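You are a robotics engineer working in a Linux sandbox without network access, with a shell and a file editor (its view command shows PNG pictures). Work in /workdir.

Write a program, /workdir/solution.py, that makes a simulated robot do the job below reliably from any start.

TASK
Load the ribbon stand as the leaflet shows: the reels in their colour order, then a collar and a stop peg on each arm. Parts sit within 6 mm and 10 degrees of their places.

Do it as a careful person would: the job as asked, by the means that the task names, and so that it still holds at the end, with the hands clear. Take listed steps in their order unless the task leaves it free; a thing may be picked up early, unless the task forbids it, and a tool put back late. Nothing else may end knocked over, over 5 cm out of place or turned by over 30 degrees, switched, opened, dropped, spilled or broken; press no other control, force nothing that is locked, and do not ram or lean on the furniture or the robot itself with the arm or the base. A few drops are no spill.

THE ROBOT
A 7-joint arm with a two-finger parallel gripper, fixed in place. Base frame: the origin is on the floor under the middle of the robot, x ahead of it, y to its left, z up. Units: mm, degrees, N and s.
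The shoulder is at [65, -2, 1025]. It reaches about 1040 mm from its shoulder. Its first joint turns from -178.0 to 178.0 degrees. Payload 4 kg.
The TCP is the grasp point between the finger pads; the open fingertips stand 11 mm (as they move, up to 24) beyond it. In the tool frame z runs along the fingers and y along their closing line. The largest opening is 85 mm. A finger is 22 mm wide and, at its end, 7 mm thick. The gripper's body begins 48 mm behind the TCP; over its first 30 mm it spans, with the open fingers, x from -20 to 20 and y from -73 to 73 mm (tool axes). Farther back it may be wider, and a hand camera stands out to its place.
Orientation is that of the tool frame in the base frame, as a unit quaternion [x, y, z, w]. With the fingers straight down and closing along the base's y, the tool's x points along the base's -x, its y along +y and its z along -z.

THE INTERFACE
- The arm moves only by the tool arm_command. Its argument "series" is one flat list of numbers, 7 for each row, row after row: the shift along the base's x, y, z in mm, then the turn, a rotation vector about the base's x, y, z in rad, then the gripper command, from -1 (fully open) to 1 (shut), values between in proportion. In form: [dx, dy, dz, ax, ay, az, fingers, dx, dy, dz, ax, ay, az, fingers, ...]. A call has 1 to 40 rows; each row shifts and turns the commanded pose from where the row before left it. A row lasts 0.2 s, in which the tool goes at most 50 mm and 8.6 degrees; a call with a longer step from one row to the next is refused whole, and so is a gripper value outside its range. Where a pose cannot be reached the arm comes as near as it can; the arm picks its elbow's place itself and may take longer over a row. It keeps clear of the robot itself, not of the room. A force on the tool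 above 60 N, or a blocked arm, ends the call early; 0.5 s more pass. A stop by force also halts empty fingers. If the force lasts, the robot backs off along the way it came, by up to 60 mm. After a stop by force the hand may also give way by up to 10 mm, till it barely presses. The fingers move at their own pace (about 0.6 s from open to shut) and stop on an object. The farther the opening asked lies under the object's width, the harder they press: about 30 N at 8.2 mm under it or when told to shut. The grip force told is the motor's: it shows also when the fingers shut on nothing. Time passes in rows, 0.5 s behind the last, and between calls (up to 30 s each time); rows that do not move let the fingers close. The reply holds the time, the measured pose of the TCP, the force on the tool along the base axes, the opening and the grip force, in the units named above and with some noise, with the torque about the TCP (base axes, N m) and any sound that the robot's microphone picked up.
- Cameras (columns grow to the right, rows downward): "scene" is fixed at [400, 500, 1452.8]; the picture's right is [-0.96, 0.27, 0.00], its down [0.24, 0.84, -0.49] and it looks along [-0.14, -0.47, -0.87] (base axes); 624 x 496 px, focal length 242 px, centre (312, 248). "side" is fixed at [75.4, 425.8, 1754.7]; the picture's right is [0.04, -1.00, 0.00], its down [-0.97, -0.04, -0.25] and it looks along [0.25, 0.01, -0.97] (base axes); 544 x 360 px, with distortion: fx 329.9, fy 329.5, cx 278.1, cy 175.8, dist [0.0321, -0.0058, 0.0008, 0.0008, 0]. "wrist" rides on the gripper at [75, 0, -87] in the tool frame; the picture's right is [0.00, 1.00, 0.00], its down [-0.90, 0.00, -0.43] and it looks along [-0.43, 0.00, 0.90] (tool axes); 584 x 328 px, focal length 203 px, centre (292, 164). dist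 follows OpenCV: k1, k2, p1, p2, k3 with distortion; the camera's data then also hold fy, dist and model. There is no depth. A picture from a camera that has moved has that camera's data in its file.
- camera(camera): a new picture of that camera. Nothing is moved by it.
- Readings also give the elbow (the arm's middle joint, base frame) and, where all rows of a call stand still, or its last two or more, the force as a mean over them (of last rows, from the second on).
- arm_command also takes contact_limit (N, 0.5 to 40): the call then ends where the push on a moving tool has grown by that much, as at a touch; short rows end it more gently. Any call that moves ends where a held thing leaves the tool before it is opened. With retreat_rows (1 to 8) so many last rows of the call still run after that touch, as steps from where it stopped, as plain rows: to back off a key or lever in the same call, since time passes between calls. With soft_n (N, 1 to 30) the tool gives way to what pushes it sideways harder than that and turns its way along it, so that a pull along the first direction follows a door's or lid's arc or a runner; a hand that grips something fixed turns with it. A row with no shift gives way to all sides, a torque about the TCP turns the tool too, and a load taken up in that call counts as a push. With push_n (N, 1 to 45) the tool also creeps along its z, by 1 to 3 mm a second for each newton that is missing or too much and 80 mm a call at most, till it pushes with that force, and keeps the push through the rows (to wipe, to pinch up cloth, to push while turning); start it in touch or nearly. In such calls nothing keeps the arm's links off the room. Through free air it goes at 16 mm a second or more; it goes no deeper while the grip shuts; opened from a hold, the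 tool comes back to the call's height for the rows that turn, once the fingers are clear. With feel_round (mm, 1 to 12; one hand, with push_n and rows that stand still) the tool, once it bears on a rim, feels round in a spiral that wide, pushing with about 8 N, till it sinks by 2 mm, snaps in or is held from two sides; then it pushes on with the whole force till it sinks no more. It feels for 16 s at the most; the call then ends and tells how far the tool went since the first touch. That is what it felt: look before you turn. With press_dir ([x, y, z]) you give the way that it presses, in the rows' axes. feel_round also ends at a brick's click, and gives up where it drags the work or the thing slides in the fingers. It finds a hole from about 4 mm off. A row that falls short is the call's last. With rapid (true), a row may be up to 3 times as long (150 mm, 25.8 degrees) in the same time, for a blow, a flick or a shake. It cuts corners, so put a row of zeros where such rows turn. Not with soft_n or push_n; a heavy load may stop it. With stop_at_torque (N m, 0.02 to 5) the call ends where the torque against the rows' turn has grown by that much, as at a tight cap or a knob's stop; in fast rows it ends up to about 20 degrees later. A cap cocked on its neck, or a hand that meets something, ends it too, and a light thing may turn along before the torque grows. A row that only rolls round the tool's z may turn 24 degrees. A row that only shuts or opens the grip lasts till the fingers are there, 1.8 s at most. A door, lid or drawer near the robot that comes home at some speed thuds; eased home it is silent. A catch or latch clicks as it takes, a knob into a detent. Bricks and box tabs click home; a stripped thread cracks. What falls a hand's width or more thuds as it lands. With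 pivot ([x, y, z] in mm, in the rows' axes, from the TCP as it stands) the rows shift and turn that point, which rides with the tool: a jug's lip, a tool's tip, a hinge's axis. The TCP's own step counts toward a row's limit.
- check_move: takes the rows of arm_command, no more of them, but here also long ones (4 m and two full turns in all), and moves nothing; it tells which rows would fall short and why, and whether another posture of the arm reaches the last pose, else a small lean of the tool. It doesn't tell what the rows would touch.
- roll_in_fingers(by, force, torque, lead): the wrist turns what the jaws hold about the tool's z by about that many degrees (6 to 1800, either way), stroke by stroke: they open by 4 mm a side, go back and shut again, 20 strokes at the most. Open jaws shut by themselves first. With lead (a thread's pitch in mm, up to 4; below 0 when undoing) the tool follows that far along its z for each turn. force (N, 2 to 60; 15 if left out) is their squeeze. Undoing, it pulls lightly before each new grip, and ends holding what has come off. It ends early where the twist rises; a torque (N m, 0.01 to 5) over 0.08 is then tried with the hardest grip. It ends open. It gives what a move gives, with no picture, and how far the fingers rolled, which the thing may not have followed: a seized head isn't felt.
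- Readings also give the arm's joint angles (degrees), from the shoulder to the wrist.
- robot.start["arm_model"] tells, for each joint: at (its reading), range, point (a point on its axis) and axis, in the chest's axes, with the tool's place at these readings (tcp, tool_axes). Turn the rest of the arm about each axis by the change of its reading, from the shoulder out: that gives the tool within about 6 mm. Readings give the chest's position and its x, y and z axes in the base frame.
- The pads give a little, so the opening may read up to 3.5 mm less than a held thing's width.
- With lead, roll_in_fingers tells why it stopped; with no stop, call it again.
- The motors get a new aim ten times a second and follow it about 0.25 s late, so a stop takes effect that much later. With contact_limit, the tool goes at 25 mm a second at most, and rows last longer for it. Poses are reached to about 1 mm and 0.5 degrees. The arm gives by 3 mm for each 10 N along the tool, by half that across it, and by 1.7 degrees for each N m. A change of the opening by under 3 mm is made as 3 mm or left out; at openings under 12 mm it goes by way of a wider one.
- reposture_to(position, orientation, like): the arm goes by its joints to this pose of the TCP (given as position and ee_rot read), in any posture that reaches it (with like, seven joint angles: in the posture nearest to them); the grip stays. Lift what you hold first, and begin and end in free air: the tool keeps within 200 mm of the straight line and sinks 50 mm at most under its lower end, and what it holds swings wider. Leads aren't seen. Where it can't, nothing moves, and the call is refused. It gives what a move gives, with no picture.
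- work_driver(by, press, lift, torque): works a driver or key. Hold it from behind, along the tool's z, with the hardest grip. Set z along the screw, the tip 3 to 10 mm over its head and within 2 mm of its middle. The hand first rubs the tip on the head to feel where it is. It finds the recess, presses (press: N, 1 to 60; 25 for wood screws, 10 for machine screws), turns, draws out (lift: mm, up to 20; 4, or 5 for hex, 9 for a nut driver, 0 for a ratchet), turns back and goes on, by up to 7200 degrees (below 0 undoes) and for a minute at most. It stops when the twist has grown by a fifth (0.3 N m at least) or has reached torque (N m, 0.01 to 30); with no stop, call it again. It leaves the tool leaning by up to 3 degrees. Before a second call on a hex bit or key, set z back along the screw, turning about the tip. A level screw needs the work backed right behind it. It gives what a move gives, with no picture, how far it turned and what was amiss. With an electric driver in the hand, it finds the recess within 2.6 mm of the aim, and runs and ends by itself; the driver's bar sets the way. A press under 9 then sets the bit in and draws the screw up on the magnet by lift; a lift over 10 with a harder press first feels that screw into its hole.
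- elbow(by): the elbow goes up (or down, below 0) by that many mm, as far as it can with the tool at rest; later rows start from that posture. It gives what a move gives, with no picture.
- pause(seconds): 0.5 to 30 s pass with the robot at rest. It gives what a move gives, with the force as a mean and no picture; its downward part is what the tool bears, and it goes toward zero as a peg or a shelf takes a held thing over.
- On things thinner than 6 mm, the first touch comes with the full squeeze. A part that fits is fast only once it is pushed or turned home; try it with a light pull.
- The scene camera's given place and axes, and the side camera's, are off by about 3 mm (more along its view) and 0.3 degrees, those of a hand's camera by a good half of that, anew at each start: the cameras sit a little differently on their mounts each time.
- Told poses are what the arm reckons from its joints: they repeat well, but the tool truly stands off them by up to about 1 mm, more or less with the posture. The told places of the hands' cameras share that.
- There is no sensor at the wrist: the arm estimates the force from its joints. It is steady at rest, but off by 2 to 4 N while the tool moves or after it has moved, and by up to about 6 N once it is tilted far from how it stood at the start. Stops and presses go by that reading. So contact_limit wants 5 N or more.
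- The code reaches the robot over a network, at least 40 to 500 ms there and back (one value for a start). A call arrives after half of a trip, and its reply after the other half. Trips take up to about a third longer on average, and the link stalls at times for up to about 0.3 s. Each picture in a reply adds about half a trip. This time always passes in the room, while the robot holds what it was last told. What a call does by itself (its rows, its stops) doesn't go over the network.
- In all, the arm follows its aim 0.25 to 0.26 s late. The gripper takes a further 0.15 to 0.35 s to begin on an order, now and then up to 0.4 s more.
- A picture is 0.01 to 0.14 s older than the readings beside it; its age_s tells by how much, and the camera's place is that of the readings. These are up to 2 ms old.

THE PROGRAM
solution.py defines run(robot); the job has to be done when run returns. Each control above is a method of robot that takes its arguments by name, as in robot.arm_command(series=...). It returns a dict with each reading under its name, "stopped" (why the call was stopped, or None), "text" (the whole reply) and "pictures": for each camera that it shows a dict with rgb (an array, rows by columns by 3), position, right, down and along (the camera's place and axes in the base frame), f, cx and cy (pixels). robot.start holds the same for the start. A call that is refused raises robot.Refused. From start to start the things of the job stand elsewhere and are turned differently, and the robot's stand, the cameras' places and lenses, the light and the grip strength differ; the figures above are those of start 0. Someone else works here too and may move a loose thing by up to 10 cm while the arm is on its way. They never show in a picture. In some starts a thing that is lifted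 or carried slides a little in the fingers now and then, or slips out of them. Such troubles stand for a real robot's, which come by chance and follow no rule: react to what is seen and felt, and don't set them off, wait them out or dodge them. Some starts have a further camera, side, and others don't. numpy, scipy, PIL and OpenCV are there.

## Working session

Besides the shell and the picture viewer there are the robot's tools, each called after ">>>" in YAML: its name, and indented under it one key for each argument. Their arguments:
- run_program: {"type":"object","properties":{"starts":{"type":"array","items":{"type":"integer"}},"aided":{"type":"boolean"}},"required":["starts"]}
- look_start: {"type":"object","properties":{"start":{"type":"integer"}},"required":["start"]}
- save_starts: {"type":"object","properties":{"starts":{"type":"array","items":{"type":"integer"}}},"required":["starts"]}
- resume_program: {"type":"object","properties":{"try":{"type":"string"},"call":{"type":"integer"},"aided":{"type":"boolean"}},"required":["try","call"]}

Start 0 reads:
t: 0.0
position: [185.3, 327.4, 1133.6]
ee_rot: [0.0, 1.0, 0.0, 0.0]
ft_force: [0.0, 0.0, 0.0]
moment: [0.0, 0.0, 0.0]
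width: 85.2
gripper_force: 0.0
joint angles: [68.9, 4.9, 0.0, 85.2, 0.0, 89.9, 111.1]
elbow: [78.0, 31.8, 1444.0]
chest position: [-0.1, -0.1, 1024.8]
chest axes: [[1.0, 0.0, 0.0], [0.0, 1.0, 0.0], [0.0, 0.0, 1.0]]
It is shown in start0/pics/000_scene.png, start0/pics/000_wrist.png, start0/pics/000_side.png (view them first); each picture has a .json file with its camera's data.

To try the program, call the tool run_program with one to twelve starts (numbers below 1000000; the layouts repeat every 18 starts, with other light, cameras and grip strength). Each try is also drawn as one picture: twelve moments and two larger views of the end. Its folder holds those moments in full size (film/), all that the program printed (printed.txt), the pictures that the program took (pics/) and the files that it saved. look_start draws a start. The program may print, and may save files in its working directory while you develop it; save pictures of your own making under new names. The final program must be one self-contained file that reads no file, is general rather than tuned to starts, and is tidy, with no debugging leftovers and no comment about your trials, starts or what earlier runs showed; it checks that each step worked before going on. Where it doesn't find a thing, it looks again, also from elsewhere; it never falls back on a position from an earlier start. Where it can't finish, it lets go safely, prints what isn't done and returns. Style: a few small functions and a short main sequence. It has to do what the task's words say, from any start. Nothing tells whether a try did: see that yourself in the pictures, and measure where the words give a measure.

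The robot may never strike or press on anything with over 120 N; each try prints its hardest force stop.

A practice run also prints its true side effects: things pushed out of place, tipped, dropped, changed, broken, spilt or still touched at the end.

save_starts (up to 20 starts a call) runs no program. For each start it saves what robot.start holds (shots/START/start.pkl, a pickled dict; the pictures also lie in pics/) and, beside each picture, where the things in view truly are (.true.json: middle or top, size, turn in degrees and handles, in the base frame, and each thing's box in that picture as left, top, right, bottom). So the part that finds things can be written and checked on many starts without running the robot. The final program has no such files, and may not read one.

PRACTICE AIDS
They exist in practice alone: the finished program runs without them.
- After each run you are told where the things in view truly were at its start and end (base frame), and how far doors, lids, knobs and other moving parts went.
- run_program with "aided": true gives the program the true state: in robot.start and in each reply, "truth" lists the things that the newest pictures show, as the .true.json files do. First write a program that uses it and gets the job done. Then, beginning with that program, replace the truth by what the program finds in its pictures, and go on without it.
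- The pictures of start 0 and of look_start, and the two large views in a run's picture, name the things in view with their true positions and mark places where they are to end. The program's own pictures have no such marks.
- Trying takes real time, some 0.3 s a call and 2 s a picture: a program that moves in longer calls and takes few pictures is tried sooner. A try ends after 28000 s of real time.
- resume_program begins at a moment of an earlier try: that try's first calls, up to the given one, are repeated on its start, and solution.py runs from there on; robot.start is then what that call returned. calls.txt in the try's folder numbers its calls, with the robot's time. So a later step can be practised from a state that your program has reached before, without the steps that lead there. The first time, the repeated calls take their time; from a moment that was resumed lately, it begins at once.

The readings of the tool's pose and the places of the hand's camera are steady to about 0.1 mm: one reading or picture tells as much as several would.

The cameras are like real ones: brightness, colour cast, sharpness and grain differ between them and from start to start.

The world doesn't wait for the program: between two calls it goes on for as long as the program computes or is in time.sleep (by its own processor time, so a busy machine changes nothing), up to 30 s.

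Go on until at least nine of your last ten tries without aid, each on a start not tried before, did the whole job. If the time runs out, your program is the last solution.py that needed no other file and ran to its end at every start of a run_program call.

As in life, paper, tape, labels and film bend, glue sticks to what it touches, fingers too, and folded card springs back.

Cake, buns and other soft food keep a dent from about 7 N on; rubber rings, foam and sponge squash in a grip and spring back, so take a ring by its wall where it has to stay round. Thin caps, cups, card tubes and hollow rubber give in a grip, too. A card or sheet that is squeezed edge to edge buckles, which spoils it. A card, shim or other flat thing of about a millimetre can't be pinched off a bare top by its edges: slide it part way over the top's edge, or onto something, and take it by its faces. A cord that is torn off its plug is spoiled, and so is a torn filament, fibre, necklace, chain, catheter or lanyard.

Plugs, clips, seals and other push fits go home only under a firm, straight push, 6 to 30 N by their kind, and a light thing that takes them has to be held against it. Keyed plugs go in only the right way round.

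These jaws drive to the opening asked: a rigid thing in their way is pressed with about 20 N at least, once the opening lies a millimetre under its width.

```bash
cd /workdir; ls -laR . | head -50; cat start0/pics/*.json; nproc; free -g; python3 -V
```

```text
.:
total 16
drwxr-xr-x  4 agent agent 4096 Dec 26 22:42 .
drwxr-xr-x 22 root  root  4096 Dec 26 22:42 ..
drwxr-xr-x  2 agent agent 4096 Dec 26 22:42 pics
drwxr-xr-x  3 agent agent 4096 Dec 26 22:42 start0

./pics:
total 8
drwxr-xr-x 2 agent agent 4096 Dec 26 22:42 .
drwxr-xr-x 4 agent agent 4096 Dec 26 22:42 ..

./start0:
total 12
drwxr-xr-x 3 agent agent 4096 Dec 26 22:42 .
drwxr-xr-x 4 agent agent 4096 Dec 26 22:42 ..
drwxr-xr-x 2 agent agent 4096 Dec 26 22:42 pics

./start0/pics:
total 1120
drwxr-xr-x 2 agent agent   4096 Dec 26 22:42 .
drwxr-xr-x 3 agent agent   4096 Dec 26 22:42 ..
-rw-r--r-- 1 agent agent    194 Jan  1  1970 000_scene.json
-rw-r--r-- 1 agent agent 546597 Jan  1  1970 000_scene.png
-rw-r--r-- 1 agent agent    271 Jan  1  1970 000_side.json
-rw-r--r-- 1 agent agent 273434 Jan  1  1970 000_side.png
-rw-r--r-- 1 agent agent    193 Jan  1  1970 000_wrist.json
-rw-r--r-- 1 agent agent 302411 Jan  1  1970 000_wrist.png
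{"position": [400.0, 500.0, 1452.8], "right": [-0.9616, 0.2745, 0.0], "down": [0.239, 0.8373, -0.4917], "along": [-0.135, -0.4729, -0.8707], "f": 242.3, "cx": 312.0, "cy": 248.0, "age_s": 0.052}{"position": [75.4, 425.8, 1754.7], "right": [0.0393, -0.9992, 0.0], "down": [-0.9667, -0.038, -0.253], "along": [0.2528, 0.0099, -0.9675], "f": 329.9, "cx": 278.1, "cy": 175.8, "fy": 329.5, "dist": [0.0321, -0.0058, 0.0008, 0.0008, 0], "model": "radial", "age_s": 0.048}{"position": [111.3, 326.7, 1220.0], "right": [0.001, 1.0, 0.0002], "down": [0.9022, -0.0009, 0.4314], "along": [0.4314, -0.0002, -0.9022], "f": 202.7, "cx": 292.0, "cy": 164.0, "age_s": 0.039}2
               total        used        free      shared  buff/cache   available
Mem:               3           0           3           0           0           3
Swap:              0           0           0
Python 3.13.15
```

View /workdir/start0/pics/000_scene.png

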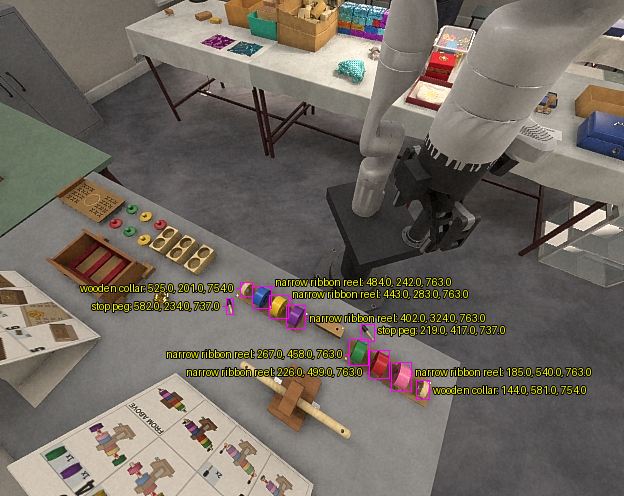

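View /workdir/start0/pics/000_wrist.png

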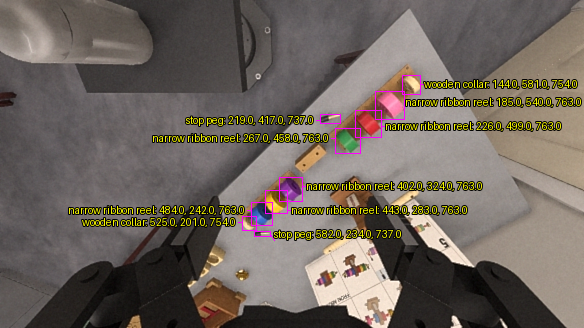

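View /workdir/start0/pics/000_side.png

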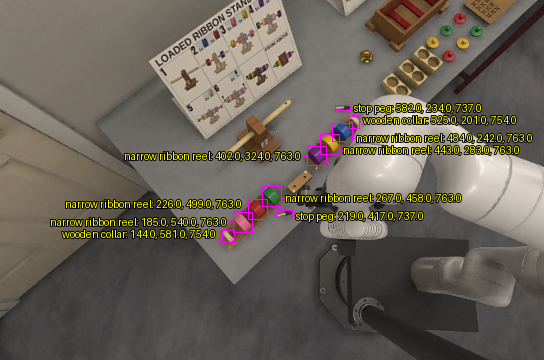

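>>> save_starts:
  starts: [0,1,2,3,4,5,6,7,8,9,10,11,12,13,14,15,16,17]

```text
shots/0: start.pkl, pics/000_scene.true.json, pics/000_wrist.true.json, pics/000_side.true.json
shots/1: start.pkl, pics/000_scene.true.json, pics/000_wrist.true.json, pics/000_side.true.json
shots/2: start.pkl, pics/000_scene.true.json, pics/000_wrist.true.json, pics/000_side.true.json
shots/3: start.pkl, pics/000_scene.true.json, pics/000_wrist.true.json, pics/000_side.true.json
shots/4: start.pkl, pics/000_scene.true.json, pics/000_wrist.true.json, pics/000_side.true.json
shots/5: start.pkl, pics/000_scene.true.json, pics/000_wrist.true.json, pics/000_side.true.json
shots/6: start.pkl, pics/000_scene.true.json, pics/000_wrist.true.json, pics/000_side.true.json
shots/7: start.pkl, pics/000_scene.true.json, pics/000_wrist.true.json, pics/000_side.true.json
shots/8: start.pkl, pics/000_scene.true.json, pics/000_wrist.true.json, pics/000_side.true.json
shots/9: start.pkl, pics/000_scene.true.json, pics/000_wrist.true.json, pics/000_side.true.json
shots/10: start.pkl, pics/000_scene.true.json, pics/000_wrist.true.json, pics/000_side.true.json
shots/11: start.pkl, pics/000_scene.true.json, pics/000_wrist.true.json, pics/000_side.true.json
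shots/12: start.pkl, pics/000_scene.true.json, pics/000_wrist.true.json, pics/000_side.true.json
shots/13: start.pkl, pics/000_scene.true.json, pics/000_wrist.true.json, pics/000_side.true.json
shots/14: start.pkl, pics/000_scene.true.json, pics/000_wrist.true.json, pics/000_side.true.json
shots/15: start.pkl, pics/000_scene.true.json, pics/000_wrist.true.json, pics/000_side.true.json
shots/16: start.pkl, pics/000_scene.true.json, pics/000_wrist.true.json, pics/000_side.true.json
shots/17: start.pkl, pics/000_scene.true.json, pics/000_wrist.true.json, pics/000_side.true.json
```

>>> look_start:
  start: 1

```text
t: 0.0
position: [248.3, 282.1, 1152.4]
ee_rot: [0.001, 1.0, -0.001, -0.001]
ft_force: [0.0, 0.0, 0.0]
moment: [0.0, 0.0, 0.0]
width: 85.1
gripper_force: 0.0
joint angles: [55.9, 3.6, -0.2, 83.3, 0.0, 93.3, 123.9]
elbow: [79.0, 19.0, 1445.1]
chest position: [-0.2, -0.2, 1024.8]
chest axes: [[1.0, 0.0, 0.0], [0.0, 1.0, 0.0], [0.0, 0.0, 1.0]]
pictures: runs/002_start1/pics/000_scene.png, runs/002_start1/pics/000_wrist.png, runs/002_start1/pics/000_side.png
```

```bash
cd /workdir; ls -R shots/0 runs; cat shots/0/pics/000_scene.true.json; echo; cat shots/0/pics/000_side.true.json; python3 -c "
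import pickle
s=pickle.load(open('shots/0/start.pkl','rb'))
for k,v in s.items():
    if k=='pictures':
        for c,p in v.items(): print(c,{a:(b if a!='rgb' else b.shape) for a,b in p.items()})
    else: print(k,v)
"
```

```text
runs:
002_start1

runs/002_start1:
pics

runs/002_start1/pics:
000_scene.json
000_scene.png
000_side.json
000_side.png
000_wrist.json
000_wrist.png

shots/0:
pics
start.pkl

shots/0/pics:
000_scene.json
000_scene.png
000_scene.true.json
000_side.json
000_side.png
000_side.true.json
000_wrist.json
000_wrist.png
000_wrist.true.json
{"time_s": 0.0, "things": [{"name": "narrow ribbon reel", "centre": [226.0, 499.0, 763.0], "size": [58.0, 58.0, 26.0], "yaw": 130.0, "tilt": 90, "foot_top_z": [734.0, 792.0], "box": [369, 350, 389, 378]}, {"name": "narrow ribbon reel", "centre": [443.0, 283.0, 763.0], "size": [58.0, 58.0, 26.0], "yaw": 130.0, "tilt": 90, "foot_top_z": [734.0, 792.0], "box": [269, 295, 288, 318]}, {"name": "narrow ribbon reel", "centre": [267.0, 458.0, 763.0], "size": [58.0, 58.0, 26.0], "yaw": 130.0, "tilt": 90, "foot_top_z": [734.0, 792.0], "box": [349, 339, 368, 365]}, {"name": "narrow ribbon reel", "centre": [484.0, 242.0, 763.0], "size": [58.0, 58.0, 26.0], "yaw": 130.0, "tilt": 90, "foot_top_z": [734.0, 792.0], "box": [252, 286, 271, 308]}, {"name": "narrow ribbon reel", "centre": [185.0, 540.0, 763.0], "size": [58.0, 58.0, 26.0], "yaw": 130.0, "tilt": 90, "foot_top_z": [734.0, 792.0], "box": [391, 362, 411, 391]}, {"name": "narrow ribbon reel", "centre": [402.0, 324.0, 763.0], "size": [58.0, 58.0, 26.0], "yaw": 130.0, "tilt": 90, "foot_top_z": [734.0, 792.0], "box": [286, 305, 305, 328]}, {"name": "wooden collar", "centre": [144.0, 581.0, 754.0], "size": [40.0, 40.0, 14.0], "yaw": -49.0, "tilt": 90, "foot_top_z": [734.0, 774.0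], "box": [416, 380, 429, 399]}, {"name": "stop peg", "centre": [219.0, 417.0, 737.0], "size": [14.0, 14.0, 48.0], "yaw": 17.0, "tilt": 90, "foot_top_z": [730.0, 744.0], "box": [361, 324, 374, 341]}, {"name": "wooden collar", "centre": [525.0, 201.0, 754.0], "size": [40.0, 40.0, 14.0], "yaw": -49.0, "tilt": 90, "foot_top_z": [734.0, 774.0], "box": [240, 282, 252, 296]}, {"name": "stop peg", "centre": [582.0, 234.0, 737.0], "size": [14.0, 14.0, 48.0], "yaw": 8.0, "tilt": 90, "foot_top_z": [730.0, 744.0], "box": [226, 298, 233, 314]}]}
{"time_s": 0.0, "things": [{"name": "narrow ribbon reel", "centre": [226.0, 499.0, 763.0], "size": [58.0, 58.0, 26.0], "yaw": 130.0, "tilt": 90, "foot_top_z": [734.0, 792.0], "box": [248, 199, 267, 219]}, {"name": "narrow ribbon reel", "centre": [443.0, 283.0, 763.0], "size": [58.0, 58.0, 26.0], "yaw": 130.0, "tilt": 90, "foot_top_z": [734.0, 792.0], "box": [320, 134, 339, 154]}, {"name": "narrow ribbon reel", "centre": [267.0, 458.0, 763.0], "size": [58.0, 58.0, 26.0], "yaw": 130.0, "tilt": 90, "foot_top_z": [734.0, 792.0], "box": [262, 186, 281, 206]}, {"name": "narrow ribbon reel", "centre": [484.0, 242.0, 763.0], "size": [58.0, 58.0, 26.0], "yaw": 130.0, "tilt": 90, "foot_top_z": [734.0, 792.0], "box": [332, 123, 352, 141]}, {"name": "narrow ribbon reel", "centre": [185.0, 540.0, 763.0], "size": [58.0, 58.0, 26.0], "yaw": 130.0, "tilt": 90, "foot_top_z": [734.0, 792.0], "box": [233, 212, 252, 232]}, {"name": "narrow ribbon reel", "centre": [402.0, 324.0, 763.0], "size": [58.0, 58.0, 26.0], "yaw": 130.0, "tilt": 90, "foot_top_z": [734.0, 792.0], "box": [307, 146, 326, 165]}, {"name": "wooden collar", "centre": [144.0, 581.0, 754.0], "size": [40.0, 40.0, 14.0], "yaw": -49.0, "tilt": 90, "foot_top_z": [734.0, 774.0], "box": [222, 230, 234,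 242]}, {"name": "stop peg", "centre": [219.0, 417.0, 737.0], "size": [14.0, 14.0, 48.0], "yaw": 17.0, "tilt": 90, "foot_top_z": [730.0, 744.0], "box": [276, 210, 292, 217]}, {"name": "wooden collar", "centre": [525.0, 201.0, 754.0], "size": [40.0, 40.0, 14.0], "yaw": -49.0, "tilt": 90, "foot_top_z": [734.0, 774.0], "box": [349, 116, 359, 128]}, {"name": "stop peg", "centre": [582.0, 234.0, 737.0], "size": [14.0, 14.0, 48.0], "yaw": 8.0, "tilt": 90, "foot_top_z": [730.0, 744.0], "box": [335, 105, 350, 110]}]}stopped None
text t: 0.0
position: [185.3, 327.4, 1133.6]
ee_rot: [0.0, 1.0, 0.0, 0.0]
ft_force: [0.0, 0.0, 0.0]
moment: [0.0, 0.0, 0.0]
width: 85.2
gripper_force: 0.0
joint angles: [68.9, 4.9, 0.0, 85.2, 0.0, 89.9, 111.1]
elbow: [78.0, 31.8, 1444.0]
chest position: [-0.1, -0.1, 1024.8]
chest axes: [[1.0, 0.0, 0.0], [0.0, 1.0, 0.0], [0.0, 0.0, 1.0]]
t 0.0
position [185.3, 327.4, 1133.6]
ee_rot [0.0, 1.0, 0.0, 0.0]
ft_force [0.0, 0.0, 0.0]
moment [0.0, 0.0, 0.0]
width 85.2
gripper_force 0.0
joint angles [68.9, 4.9, 0.0, 85.2, 0.0, 89.9, 111.1]
elbow [78.0, 31.8, 1444.0]
chest position [-0.1, -0.1, 1024.8]
chest axes [[1.0, 0.0, 0.0], [0.0, 1.0, 0.0], [0.0, 0.0, 1.0]]
scene {'position': array([ 400. ,  500. , 1452.8]), 'right': array([-0.9616,  0.2745,  0.    ]), 'down': array([ 0.239 ,  0.8373, -0.4917]), 'along': array([-0.135 , -0.4729, -0.8707]), 'f': 242.3, 'cx': 312.0, 'cy': 248.0, 'age_s': 0.052, 'rgb': (496, 624, 3)}
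wrist {'position': array([ 111.3,  326.7, 1220. ]), 'right': array([1.e-03, 1.e+00, 2.e-04]), 'down': array([ 9.022e-01, -9.000e-04,  4.314e-01]), 'along': array([ 4.314e-01, -2.000e-04, -9.022e-01]), 'f': 202.7, 'cx': 292.0, 'cy': 164.0, 'age_s': 0.039, 'rgb': (328, 584, 3)}
side {'position': array([  75.4,  425.8, 1754.7]), 'right': array([ 0.0393, -0.9992,  0.    ]), 'down': array([-0.9667, -0.038 , -0.253 ]), 'along': array([ 0.2528,  0.0099, -0.9675]), 'f': 329.9, 'cx': 278.1, 'cy': 175.8, 'fy': 329.5, 'dist': array([ 0.0321, -0.0058,  0.0008,  0.0008,  0.    ]), 'model': 'radial', 'age_s': 0.048, 'rgb': (360, 544, 3)}
arm_model {'at': [68.85, 4.94, 0.01, 85.22, 0.02, 89.85, 111.12], 'range': [[-175.0, 175.0], [-126.0, 126.0], [-175.0, 175.0], [2.0, 145.0], [-175.0, 175.0], [-117.0, 117.0], [-175.0, 175.0]], 'point': [[60.0, 0.0, -128.4], [65.0, -1.9, 0.0], [77.5, 12.6, 209.6], [78.1, 31.8, 419.2], [147.3, 228.5, 418.6], [185.4, 327.4, 418.3], [185.3, 327.4, 250.9]], 'axis': [[0.0, 0.0, 1.0], [-0.9327, 0.3608, 0.0], [-0.0311, -0.0803, -0.9963], [-0.9326, 0.3609, 0.0], [-0.3609, -0.9326, 0.0028], [-0.9326, 0.3609, -0.0004], [-0.0003, 0.0003, 1.0]], 'slides': [False, False, False, False, False, False, False], 'tcp': [185.3, 327.3, 108.8], 'tool_axes': [[-1.0, 0.0005, -0.0003], [0.0005, 1.0, -0.0003], [0.0003, -0.0003, -1.0]]}
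```

View /workdir/runs/002_start1/pics/000_scene.png

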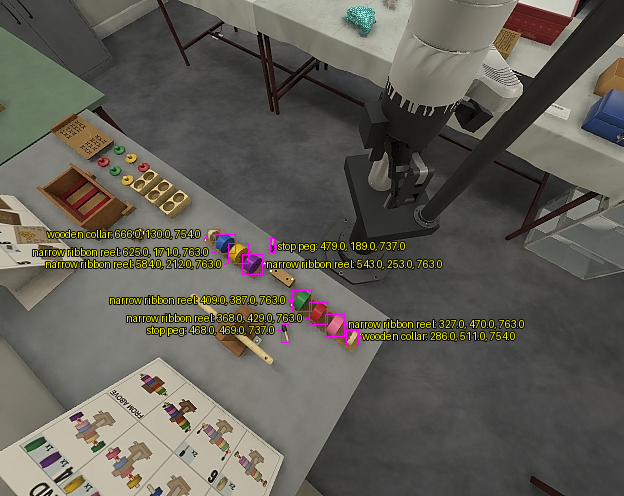

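```bash
cd /workdir; mkdir -p v; cat > mont.py <<'E'
import pickle,numpy as np,cv2,json
for cam in ['scene','wrist','side']:
    ims=[]
    for i in range(18):
        s=pickle.load(open(f'shots/{i}/start.pkl','rb'))
        if cam in s['pictures']:
            im=s['pictures'][cam]['rgb'].copy()
            cv2.putText(im,str(i),(5,25),0,0.8,(255,255,0),2)
            ims.append(im)
    print(cam,len(ims),set(x.shape for x in ims))
    for k in range(0,len(ims),9):
        g=ims[k:k+9]
        while len(g)<9:g.append(np.zeros_like(g[0]))
        m=np.vstack([np.hstack(g[j*3:j*3+3]) for j in range(3)])
        cv2.imwrite(f'v/m_{cam}_{k}.png',m[:,:,::-1])
for i in range(18):
    s=pickle.load(open(f'shots/{i}/start.pkl','rb'))
    print(i,s['position'],s['joint angles'],s['chest position'],s['arm_model']['point'][1],[ (c,p['f'],list(p['position'])) for c,p in s['pictures'].items() if c!='side'])
    t=json.load(open(f'shots/{i}/pics/000_scene.true.json'))
    for x in t['things']: print('   ',x['name'],x['centre'],x['size'],x['yaw'],x['tilt'])
E
python3 mont.py | sed 's/np.float64//g'
```

```text
scene 18 {(496, 624, 3)}
wrist 18 {(328, 584, 3)}
side 18 {(360, 544, 3)}
0 [185.3, 327.4, 1133.6] [68.9, 4.9, 0.0, 85.2, 0.0, 89.9, 111.1] [-0.1, -0.1, 1024.8] [65.0, -1.9, 0.0] [('scene', 242.3, [(400.0), (500.0), (1452.8)]), ('wrist', 202.7, [(111.3), (326.7), (1220.0)])]
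    narrow ribbon reel [226.0, 499.0, 763.0] [58.0, 58.0, 26.0] 130.0 90
    narrow ribbon reel [443.0, 283.0, 763.0] [58.0, 58.0, 26.0] 130.0 90
    narrow ribbon reel [267.0, 458.0, 763.0] [58.0, 58.0, 26.0] 130.0 90
    narrow ribbon reel [484.0, 242.0, 763.0] [58.0, 58.0, 26.0] 130.0 90
    narrow ribbon reel [185.0, 540.0, 763.0] [58.0, 58.0, 26.0] 130.0 90
    narrow ribbon reel [402.0, 324.0, 763.0] [58.0, 58.0, 26.0] 130.0 90
    wooden collar [144.0, 581.0, 754.0] [40.0, 40.0, 14.0] -49.0 90
    stop peg [219.0, 417.0, 737.0] [14.0, 14.0, 48.0] 17.0 90
    wooden collar [525.0, 201.0, 754.0] [40.0, 40.0, 14.0] -49.0 90
    stop peg [582.0, 234.0, 737.0] [14.0, 14.0, 48.0] 8.0 90
1 [248.3, 282.1, 1152.4] [55.9, 3.6, -0.2, 83.3, 0.0, 93.3, 123.9] [-0.2, -0.2, 1024.8] [64.4, -3.0, 0.0] [('scene', 234.2, [(400.0), (500.0), (1452.9)]), ('wrist', 202.7, [(173.8), (283.1), (1239.1)])]
    narrow ribbon reel [368.0, 429.0, 763.0] [58.0, 58.0, 26.0] 130.0 90
    narrow ribbon reel [584.0, 212.0, 763.0] [58.0, 58.0, 26.0] 130.0 90
    narrow ribbon reel [409.0, 387.0, 763.0] [58.0, 58.0, 26.0] 130.0 90
    narrow ribbon reel [625.0, 171.0, 763.0] [58.0, 58.0, 26.0] 130.0 90
    narrow ribbon reel [327.0, 470.0, 763.0] [58.0, 58.0, 26.0] 130.0 90
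    narrow ribbon reel [543.0, 253.0, 763.0] [58.0, 58.0, 26.0] 130.0 90
    wooden collar [286.0, 511.0, 754.0] [40.0, 40.0, 14.0] -49.0 90
    stop peg [479.0, 189.0, 737.0] [14.0, 14.0, 48.0] 168.0 90
    wooden collar [666.0, 130.0, 754.0] [40.0, 40.0, 14.0] -49.0 90
    stop peg [468.0, 469.0, 737.0] [14.0, 14.0, 48.0] 11.0 90
2 [-39.6, 374.5, 1159.8] [85.5, 11.7, -25.3, 73.6, 5.0, 95.6, 70.1] [-0.1, 0.0, 1024.6] [65.4, -0.4, 0.0] [('scene', 209.1, [(400.0), (500.0), (1452.9)]), ('wrist', 202.7, [(-114.5), (373.0), (1245.8)])]
    narrow ribbon reel [262.0, 535.0, 763.0] [58.0, 58.0, 26.0] 130.0 90
    narrow ribbon reel [478.0, 318.0, 763.0] [58.0, 58.0, 26.0] 130.0 90
    narrow ribbon reel [303.0, 494.0, 763.0] [58.0, 58.0, 26.0] 130.0 90
    narrow ribbon reel [519.0, 277.0, 763.0] [58.0, 58.0, 26.0] 130.0 90
    narrow ribbon reel [221.0, 576.0, 763.0] [58.0, 58.0, 26.0] 130.0 90
    narrow ribbon reel [437.0, 359.0, 763.0] [58.0, 58.0, 26.0] 130.0 90
    wooden collar [180.0, 617.0, 754.0] [40.0, 40.0, 14.0] -49.0 90
    stop peg [467.0, 455.0, 737.0] [14.0, 14.0, 48.0] -154.0 90
    wooden collar [560.0, 236.0, 754.0] [40.0, 40.0, 14.0] -49.0 90
    stop peg [118.0, 567.0, 737.0] [14.0, 14.0, 48.0] -79.0 90
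3 [370.8, 272.2, 1154.4] [39.5, 13.8, -2.0, 70.6, 0.4, 95.5, 138.6] [0.0, 0.1, 1024.9] [63.4, -4.1, 0.0] [('scene', 301.7, [(400.0), (500.0), (1452.9)]), ('wrist', 202.7, [(294.9), (272.2), (1240.7)])]
    narrow ribbon reel [262.0, 464.0, 763.0] [58.0, 58.0, 26.0] 130.0 90
    narrow ribbon reel [478.0, 247.0, 763.0] [58.0, 58.0, 26.0] 130.0 90
    narrow ribbon reel [303.0, 423.0, 763.0] [58.0, 58.0, 26.0] 130.0 90
    narrow ribbon reel [519.0, 206.0, 763.0] [58.0, 58.0, 26.0] 130.0 90
    narrow ribbon reel [221.0, 505.0, 763.0] [58.0, 58.0, 26.0] 130.0 90
    narrow ribbon reel [437.0, 288.0, 763.0] [58.0, 58.0, 26.0] 130.0 90
    wooden collar [180.0, 546.0, 754.0] [40.0, 40.0, 14.0] -49.0 90
    stop peg [384.0, 241.0, 737.0] [14.0, 14.0, 48.0] 80.0 90
    wooden collar [560.0, 165.0, 754.0] [40.0, 40.0, 14.0] -49.0 90
    stop peg [342.0, 523.0, 737.0] [14.0, 14.0, 48.0] -179.0 90
4 [314.6, 334.7, 1097.6] [58.1, 14.7, 7.6, 79.9, -1.9, 85.6, 129.4] [-0.0, -0.1, 1024.8] [64.6, -2.8, 0.0] [('scene', 244.2, [(400.0), (500.0), (1452.9)]), ('wrist', 202.7, [(239.1), (333.7), (1184.0)])]
    narrow ribbon reel [368.0, 429.0, 763.0] [58.0, 58.0, 26.0] 130.0 90
    narrow ribbon reel [584.0, 212.0, 763.0] [58.0, 58.0, 26.0] 130.0 90
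    narrow ribbon reel [409.0, 387.0, 763.0] [58.0, 58.0, 26.0] 130.0 90
    narrow ribbon reel [625.0, 171.0, 763.0] [58.0, 58.0, 26.0] 130.0 90
    narrow ribbon reel [327.0, 470.0, 763.0] [58.0, 58.0, 26.0] 130.0 90
    narrow ribbon reel [543.0, 253.0, 763.0] [58.0, 58.0, 26.0] 130.0 90
    wooden collar [286.0, 511.0, 754.0] [40.0, 40.0, 14.0] -49.0 90
    stop peg [414.0, 618.0, 737.0] [14.0, 14.0, 48.0] -168.0 90
    wooden collar [666.0, 130.0, 754.0] [40.0, 40.0, 14.0] -49.0 90
    stop peg [563.0, 95.0, 737.0] [14.0, 14.0, 48.0] -80.0 90
5 [366.4, 85.4, 1161.5] [115.6, -18.5, 75.9, 86.3, 18.1, 97.8, 142.2] [-0.0, -0.1, 1025.0] [64.8, 2.3, 0.0] [('scene', 237.9, [(220.0), (500.0), (1452.9)]), ('wrist', 202.7, [(292.5), (86.1), (1247.5)])]
    narrow ribbon reel [297.0, 429.0, 763.0] [58.0, 58.0, 26.0] 130.0 90
    narrow ribbon reel [513.0, 212.0, 763.0] [58.0, 58.0, 26.0] 130.0 90
    narrow ribbon reel [338.0, 387.0, 763.0] [58.0, 58.0, 26.0] 130.0 90
    narrow ribbon reel [554.0, 171.0, 763.0] [58.0, 58.0, 26.0] 130.0 90
    narrow ribbon reel [256.0, 470.0, 763.0] [58.0, 58.0, 26.0] 130.0 90
    narrow ribbon reel [472.0, 253.0, 763.0] [58.0, 58.0, 26.0] 130.0 90
    wooden collar [215.0, 511.0, 754.0] [40.0, 40.0, 14.0] -49.0 90
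    stop peg [256.0, 373.0, 737.0] [14.0, 14.0, 48.0] -36.0 90
    wooden collar [595.0, 130.0, 754.0] [40.0, 40.0, 14.0] -49.0 90
    stop peg [738.0, 183.0, 737.0] [14.0, 14.0, 48.0] 58.0 90
6 [388.7, 244.8, 1164.2] [32.5, 13.8, -5.5, 69.0, 1.2, 97.4, 142.3] [-0.0, -0.1, 1025.0] [62.9, -4.5, 0.0] [('scene', 253.1, [(220.0), (500.0), (1452.9)]), ('wrist', 202.7, [(314.0), (245.7), (1251.0)])]
    narrow ribbon reel [191.0, 393.0, 763.0] [58.0, 58.0, 26.0] 130.0 90
    narrow ribbon reel [407.0, 177.0, 763.0] [58.0, 58.0, 26.0] 130.0 90
    narrow ribbon reel [232.0, 352.0, 763.0] [58.0, 58.0, 26.0] 130.0 90
    narrow ribbon reel [448.0, 136.0, 763.0] [58.0, 58.0, 26.0] 130.0 90
    narrow ribbon reel [150.0, 434.0, 763.0] [58.0, 58.0, 26.0] 130.0 90
    narrow ribbon reel [366.0, 218.0, 763.0] [58.0, 58.0, 26.0] 130.0 90
    wooden collar [109.0, 475.0, 754.0] [40.0, 40.0, 14.0] -49.0 90
    stop peg [355.0, 290.0, 737.0] [14.0, 14.0, 48.0] -32.0 90
    wooden collar [489.0, 95.0, 754.0] [40.0, 40.0, 14.0] -49.0 90
    stop peg [304.0, 461.0, 737.0] [14.0, 14.0, 48.0] 134.0 90
7 [121.0, 356.1, 1147.2] [79.4, 6.4, -0.8, 81.0, 0.1, 92.5, 99.9] [0.2, 0.0, 1024.8] [65.3, -1.0, 0.0] [('scene', 247.9, [(220.0), (500.0), (1452.9)]), ('wrist', 202.7, [(46.5), (356.4), (1233.7)])]
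    narrow ribbon reel [368.0, 429.0, 763.0] [58.0, 58.0, 26.0] 130.0 90
    narrow ribbon reel [584.0, 212.0, 763.0] [58.0, 58.0, 26.0] 130.0 90
    narrow ribbon reel [409.0, 387.0, 763.0] [58.0, 58.0, 26.0] 130.0 90
    narrow ribbon reel [625.0, 171.0, 763.0] [58.0, 58.0, 26.0] 130.0 90
    narrow ribbon reel [327.0, 470.0, 763.0] [58.0, 58.0, 26.0] 130.0 90
    narrow ribbon reel [543.0, 253.0, 763.0] [58.0, 58.0, 26.0] 130.0 90
    wooden collar [286.0, 511.0, 754.0] [40.0, 40.0, 14.0] -45.0 90
    stop peg [503.0, 173.0, 737.0] [14.0, 14.0, 48.0] -92.0 90
    wooden collar [666.0, 130.0, 754.0] [40.0, 40.0, 14.0] -49.0 90
    stop peg [280.0, 612.0, 737.0] [14.0, 14.0, 48.0] 82.0 90
8 [185.7, 327.3, 1156.7] [68.9, 5.0, 0.1, 80.9, 0.0, 94.1, 111.2] [0.0, 0.1, 1024.9] [65.0, -1.9, 0.0] [('scene', 276.3, [(50.0), (650.0), (1452.9)]), ('wrist', 202.7, [(109.1), (327.2), (1242.8)])]
    narrow ribbon reel [262.0, 322.0, 763.0] [58.0, 58.0, 26.0] 130.0 90
    narrow ribbon reel [478.0, 106.0, 763.0] [58.0, 58.0, 26.0] 130.0 90
    narrow ribbon reel [303.0, 281.0, 763.0] [58.0, 58.0, 26.0] 130.0 90
    narrow ribbon reel [519.0, 65.0, 763.0] [58.0, 58.0, 26.0] 130.0 90
    narrow ribbon reel [221.0, 363.0, 763.0] [58.0, 58.0, 26.0] 130.0 90
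    narrow ribbon reel [437.0, 147.0, 763.0] [58.0, 58.0, 26.0] 130.0 90
    wooden collar [180.0, 404.0, 754.0] [40.0, 40.0, 14.0] -49.0 90
    stop peg [382.0, 275.0, 737.0] [14.0, 14.0, 48.0] 85.0 90
    wooden collar [560.0, 24.0, 754.0] [40.0, 40.0, 14.0] -49.0 90
    stop peg [498.0, -34.0, 737.0] [14.0, 14.0, 48.0] -159.0 90
9 [457.9, 172.1, 1058.4] [-6.3, 22.8, -44.2, 82.4, 15.9, 81.1, 141.9] [-0.1, -0.0, 1024.6] [59.4, -5.3, 0.0] [('scene', 277.0, [(220.0), (650.0), (1452.9)]), ('wrist', 202.7, [(382.7), (171.1), (1144.3)])]
    narrow ribbon reel [297.0, 499.0, 763.0] [58.0, 58.0, 26.0] 130.0 90
    narrow ribbon reel [513.0, 283.0, 763.0] [58.0, 58.0, 26.0] 130.0 90
    narrow ribbon reel [338.0, 458.0, 763.0] [58.0, 58.0, 26.0] 130.0 90
    narrow ribbon reel [554.0, 242.0, 763.0] [58.0, 58.0, 26.0] 130.0 90
    narrow ribbon reel [256.0, 540.0, 763.0] [58.0, 58.0, 26.0] 130.0 90
    narrow ribbon reel [472.0, 324.0, 763.0] [58.0, 58.0, 26.0] 130.0 90
    wooden collar [215.0, 581.0, 754.0] [40.0, 40.0, 14.0] -49.0 90
    stop peg [380.0, 568.0, 737.0] [14.0, 14.0, 48.0] 108.0 90
    wooden collar [595.0, 201.0, 754.0] [40.0, 40.0, 14.0] -49.0 90
    stop peg [197.0, 488.0, 737.0] [14.0, 14.0, 48.0] -152.0 90
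    waxed holder block [723.0, 59.0, 746.0] [92.0, 45.0, 33.0] 43.0 0
10 [-8.0, 376.0, 1073.3] [95.5, 10.1, -5.6, 90.2, 1.0, 79.6, 78.9] [0.1, 0.1, 1024.8] [65.4, 0.5, 0.0] [('scene', 209.1, [(400.0), (650.0), (1452.9)]), ('wrist', 202.7, [(-84.1), (375.0), (1159.5)])]
    narrow ribbon reel [297.0, 570.0, 763.0] [58.0, 58.0, 26.0] 130.0 90
    narrow ribbon reel [513.0, 354.0, 763.0] [58.0, 58.0, 26.0] 130.0 90
    narrow ribbon reel [338.0, 529.0, 763.0] [58.0, 58.0, 26.0] 130.0 90
    narrow ribbon reel [554.0, 313.0, 763.0] [58.0, 58.0, 26.0] 130.0 90
    narrow ribbon reel [256.0, 611.0, 763.0] [58.0, 58.0, 26.0] 130.0 90
    narrow ribbon reel [472.0, 395.0, 763.0] [58.0, 58.0, 26.0] 130.0 90
    wooden collar [215.0, 652.0, 754.0] [40.0, 40.0, 14.0] -49.0 90
    stop peg [509.0, 263.0, 737.0] [14.0, 14.0, 48.0] 79.0 90
    wooden collar [595.0, 272.0, 754.0] [40.0, 40.0, 14.0] -49.0 90
    stop peg [628.0, 401.0, 737.0] [14.0, 14.0, 48.0] 85.0 90
11 [428.4, 333.1, 1067.1] [41.0, 25.9, -1.6, 69.0, 0.7, 85.1, 137.5] [0.1, 0.1, 1024.6] [63.5, -4.1, 0.0] [('scene', 302.2, [(50.0), (650.0), (1452.9)]), ('wrist', 202.7, [(354.8), (333.2), (1153.3)])]
    narrow ribbon reel [297.0, 358.0, 763.0] [58.0, 58.0, 26.0] 130.0 90
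    narrow ribbon reel [513.0, 141.0, 763.0] [58.0, 58.0, 26.0] 130.0 90
    narrow ribbon reel [338.0, 317.0, 763.0] [58.0, 58.0, 26.0] 130.0 90
    narrow ribbon reel [554.0, 100.0, 763.0] [58.0, 58.0, 26.0] 130.0 90
    narrow ribbon reel [256.0, 399.0, 763.0] [58.0, 58.0, 26.0] 130.0 90
    narrow ribbon reel [472.0, 182.0, 763.0] [58.0, 58.0, 26.0] 130.0 90
    wooden collar [215.0, 440.0, 754.0] [40.0, 40.0, 14.0] -49.0 90
    stop peg [488.0, 47.0, 737.0] [14.0, 14.0, 48.0] -99.0 90
    wooden collar [595.0, 59.0, 754.0] [40.0, 40.0, 14.0] -49.0 90
    stop peg [417.0, 341.0, 737.0] [14.0, 14.0, 48.0] 22.0 90
    leaflet [655.0, 559.0, 863.0] [420.0, 193.0, 265.0] -40.0 0
12 [133.1, 352.1, 1160.3] [79.2, 6.2, 1.3, 78.9, -0.1, 94.8, 102.1] [-0.1, 0.2, 1024.8] [65.3, -1.0, 0.0] [('scene', 271.4, [(400.0), (650.0), (1452.8)]), ('wrist', 202.7, [(57.3), (352.9), (1246.6)])]
    narrow ribbon reel [332.0, 464.0, 763.0] [58.0, 58.0, 26.0] 130.0 90
    narrow ribbon reel [549.0, 247.0, 763.0] [58.0, 58.0, 26.0] 130.0 90
    narrow ribbon reel [373.0, 423.0, 763.0] [58.0, 58.0, 26.0] 130.0 90
    narrow ribbon reel [590.0, 206.0, 763.0] [58.0, 58.0, 26.0] 130.0 90
    narrow ribbon reel [291.0, 505.0, 763.0] [58.0, 58.0, 26.0] 130.0 90
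    narrow ribbon reel [508.0, 288.0, 763.0] [58.0, 58.0, 26.0] 130.0 90
    wooden collar [250.0, 546.0, 754.0] [40.0, 40.0, 14.0] -49.0 90
    stop peg [321.0, 618.0, 737.0] [14.0, 14.0, 48.0] -77.0 90
    wooden collar [631.0, 165.0, 754.0] [40.0, 40.0, 14.0] -49.0 90
    stop peg [647.0, 213.0, 738.0] [14.0, 14.0, 48.0] -37.0 77
13 [360.0, 107.6, 1165.4] [0.0, 1.5, -20.2, 83.2, 0.6, 95.5, 159.8] [-0.3, 0.0, 1024.9] [60.0, -5.4, 0.0] [('scene', 279.3, [(400.0), (650.0), (1452.8)]), ('wrist', 202.7, [(285.8), (106.8), (1251.9)])]
    narrow ribbon reel [332.0, 464.0, 763.0] [58.0, 58.0, 26.0] 130.0 90
    narrow ribbon reel [549.0, 247.0, 763.0] [58.0, 58.0, 26.0] 130.0 90
    narrow ribbon reel [373.0, 423.0, 763.0] [58.0, 58.0, 26.0] 130.0 90
    narrow ribbon reel [590.0, 206.0, 763.0] [58.0, 58.0, 26.0] 130.0 90
    narrow ribbon reel [291.0, 505.0, 763.0] [58.0, 58.0, 26.0] 130.0 90
    narrow ribbon reel [508.0, 288.0, 763.0] [58.0, 58.0, 26.0] 130.0 90
    wooden collar [250.0, 546.0, 754.0] [40.0, 40.0, 14.0] -49.0 90
    stop peg [515.0, 166.0, 737.0] [14.0, 14.0, 48.0] -62.0 90
    wooden collar [631.0, 165.0, 754.0] [40.0, 40.0, 14.0] -49.0 90
    stop peg [511.0, 366.0, 737.0] [14.0, 14.0, 48.0] 132.0 90
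14 [448.4, 78.8, 1087.5] [-37.1, 28.3, -77.5, 84.2, 27.5, 89.1, 140.7] [-0.1, 0.1, 1024.8] [56.8, -4.3, 0.0] [('scene', 287.3, [(50.0), (500.0), (1452.8)]), ('wrist', 202.7, [(374.5), (78.2), (1173.9)])]
    narrow ribbon reel [226.0, 429.0, 763.0] [58.0, 58.0, 26.0] 130.0 90
    narrow ribbon reel [443.0, 212.0, 763.0] [58.0, 58.0, 26.0] 130.0 90
    narrow ribbon reel [267.0, 387.0, 763.0] [58.0, 58.0, 26.0] 130.0 90
    narrow ribbon reel [484.0, 171.0, 763.0] [58.0, 58.0, 26.0] 130.0 90
    narrow ribbon reel [185.0, 470.0, 763.0] [58.0, 58.0, 26.0] 130.0 90
    narrow ribbon reel [402.0, 253.0, 763.0] [58.0, 58.0, 26.0] 130.0 90
    wooden collar [144.0, 511.0, 754.0] [40.0, 40.0, 14.0] -49.0 90
    stop peg [309.0, 254.0, 737.0] [14.0, 14.0, 48.0] -180.0 90
    wooden collar [525.0, 130.0, 754.0] [40.0, 40.0, 14.0] -49.0 90
    stop peg [425.0, 124.0, 737.0] [14.0, 14.0, 48.0] -58.0 90
    waxed holder block [653.0, -12.0, 746.0] [92.0, 45.0, 33.0] 43.0 0
15 [11.5, 376.2, 1132.9] [96.5, 8.9, -0.8, 80.8, 0.2, 90.3, 82.7] [-0.1, 0.0, 1024.7] [65.3, 0.6, 0.0] [('scene', 209.1, [(220.0), (500.0), (1452.9)]), ('wrist', 202.7, [(-62.4), (375.4), (1218.7)])]
    narrow ribbon reel [297.0, 499.0, 763.0] [58.0, 58.0, 26.0] 130.0 90
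    narrow ribbon reel [513.0, 283.0, 763.0] [58.0, 58.0, 26.0] 130.0 90
    narrow ribbon reel [338.0, 458.0, 763.0] [58.0, 58.0, 26.0] 130.0 90
    narrow ribbon reel [554.0, 242.0, 763.0] [58.0, 58.0, 26.0] 130.0 90
    narrow ribbon reel [256.0, 540.0, 763.0] [58.0, 58.0, 26.0] 130.0 90
    narrow ribbon reel [472.0, 324.0, 763.0] [58.0, 58.0, 26.0] 130.0 90
    wooden collar [215.0, 581.0, 754.0] [40.0, 40.0, 14.0] -49.0 90
    stop peg [367.0, 535.0, 737.0] [14.0, 14.0, 48.0] -49.0 90
    wooden collar [595.0, 201.0, 754.0] [40.0, 40.0, 14.0] -49.0 90
    stop peg [240.0, 652.0, 737.0] [14.0, 14.0, 48.0] 71.0 90
16 [433.3, 101.2, 1077.4] [-33.4, 23.8, -71.4, 87.5, 22.6, 84.9, 141.5] [-0.0, 0.0, 1024.8] [57.0, -4.5, 0.0] [('scene', 259.5, [(220.0), (500.0), (1452.9)]), ('wrist', 202.7, [(358.9), (100.6), (1163.6)])]
    narrow ribbon reel [332.0, 464.0, 763.0] [58.0, 58.0, 26.0] 130.0 90
    narrow ribbon reel [549.0, 247.0, 763.0] [58.0, 58.0, 26.0] 130.0 90
    narrow ribbon reel [373.0, 423.0, 763.0] [58.0, 58.0, 26.0] 130.0 90
    narrow ribbon reel [590.0, 206.0, 763.0] [58.0, 58.0, 26.0] 130.0 90
    narrow ribbon reel [291.0, 505.0, 763.0] [58.0, 58.0, 26.0] 130.0 90
    narrow ribbon reel [508.0, 288.0, 763.0] [58.0, 58.0, 26.0] 130.0 90
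    wooden collar [250.0, 546.0, 754.0] [40.0, 40.0, 14.0] -49.0 90
    stop peg [466.0, 390.0, 737.0] [14.0, 14.0, 48.0] 26.0 90
    wooden collar [631.0, 165.0, 754.0] [40.0, 40.0, 14.0] -49.0 90
    stop peg [444.0, 247.0, 737.0] [14.0, 14.0, 48.0] 65.0 90
17 [188.9, 325.1, 1123.0] [67.9, 4.8, -0.3, 87.3, 0.1, 87.8, 111.8] [0.0, -0.1, 1024.8] [65.0, -2.0, 0.0] [('scene', 294.9, [(220.0), (500.0), (1452.9)]), ('wrist', 202.7, [(113.1), (325.2), (1209.2)])]
    narrow ribbon reel [262.0, 464.0, 763.0] [58.0, 58.0, 26.0] 130.0 90
    narrow ribbon reel [478.0, 247.0, 763.0] [58.0, 58.0, 26.0] 130.0 90
    narrow ribbon reel [303.0, 423.0, 763.0] [58.0, 58.0, 26.0] 130.0 90
    narrow ribbon reel [519.0, 206.0, 763.0] [58.0, 58.0, 26.0] 130.0 90
    narrow ribbon reel [221.0, 505.0, 763.0] [58.0, 58.0, 26.0] 130.0 90
    narrow ribbon reel [437.0, 288.0, 763.0] [58.0, 58.0, 26.0] 130.0 90
    wooden collar [180.0, 546.0, 754.0] [40.0, 40.0, 14.0] -49.0 90
    stop peg [404.0, 393.0, 737.0] [14.0, 14.0, 48.0] 33.0 90
    wooden collar [560.0, 165.0, 754.0] [40.0, 40.0, 14.0] -49.0 90
    stop peg [420.0, 229.0, 737.0] [14.0, 14.0, 48.0] -45.0 90
```

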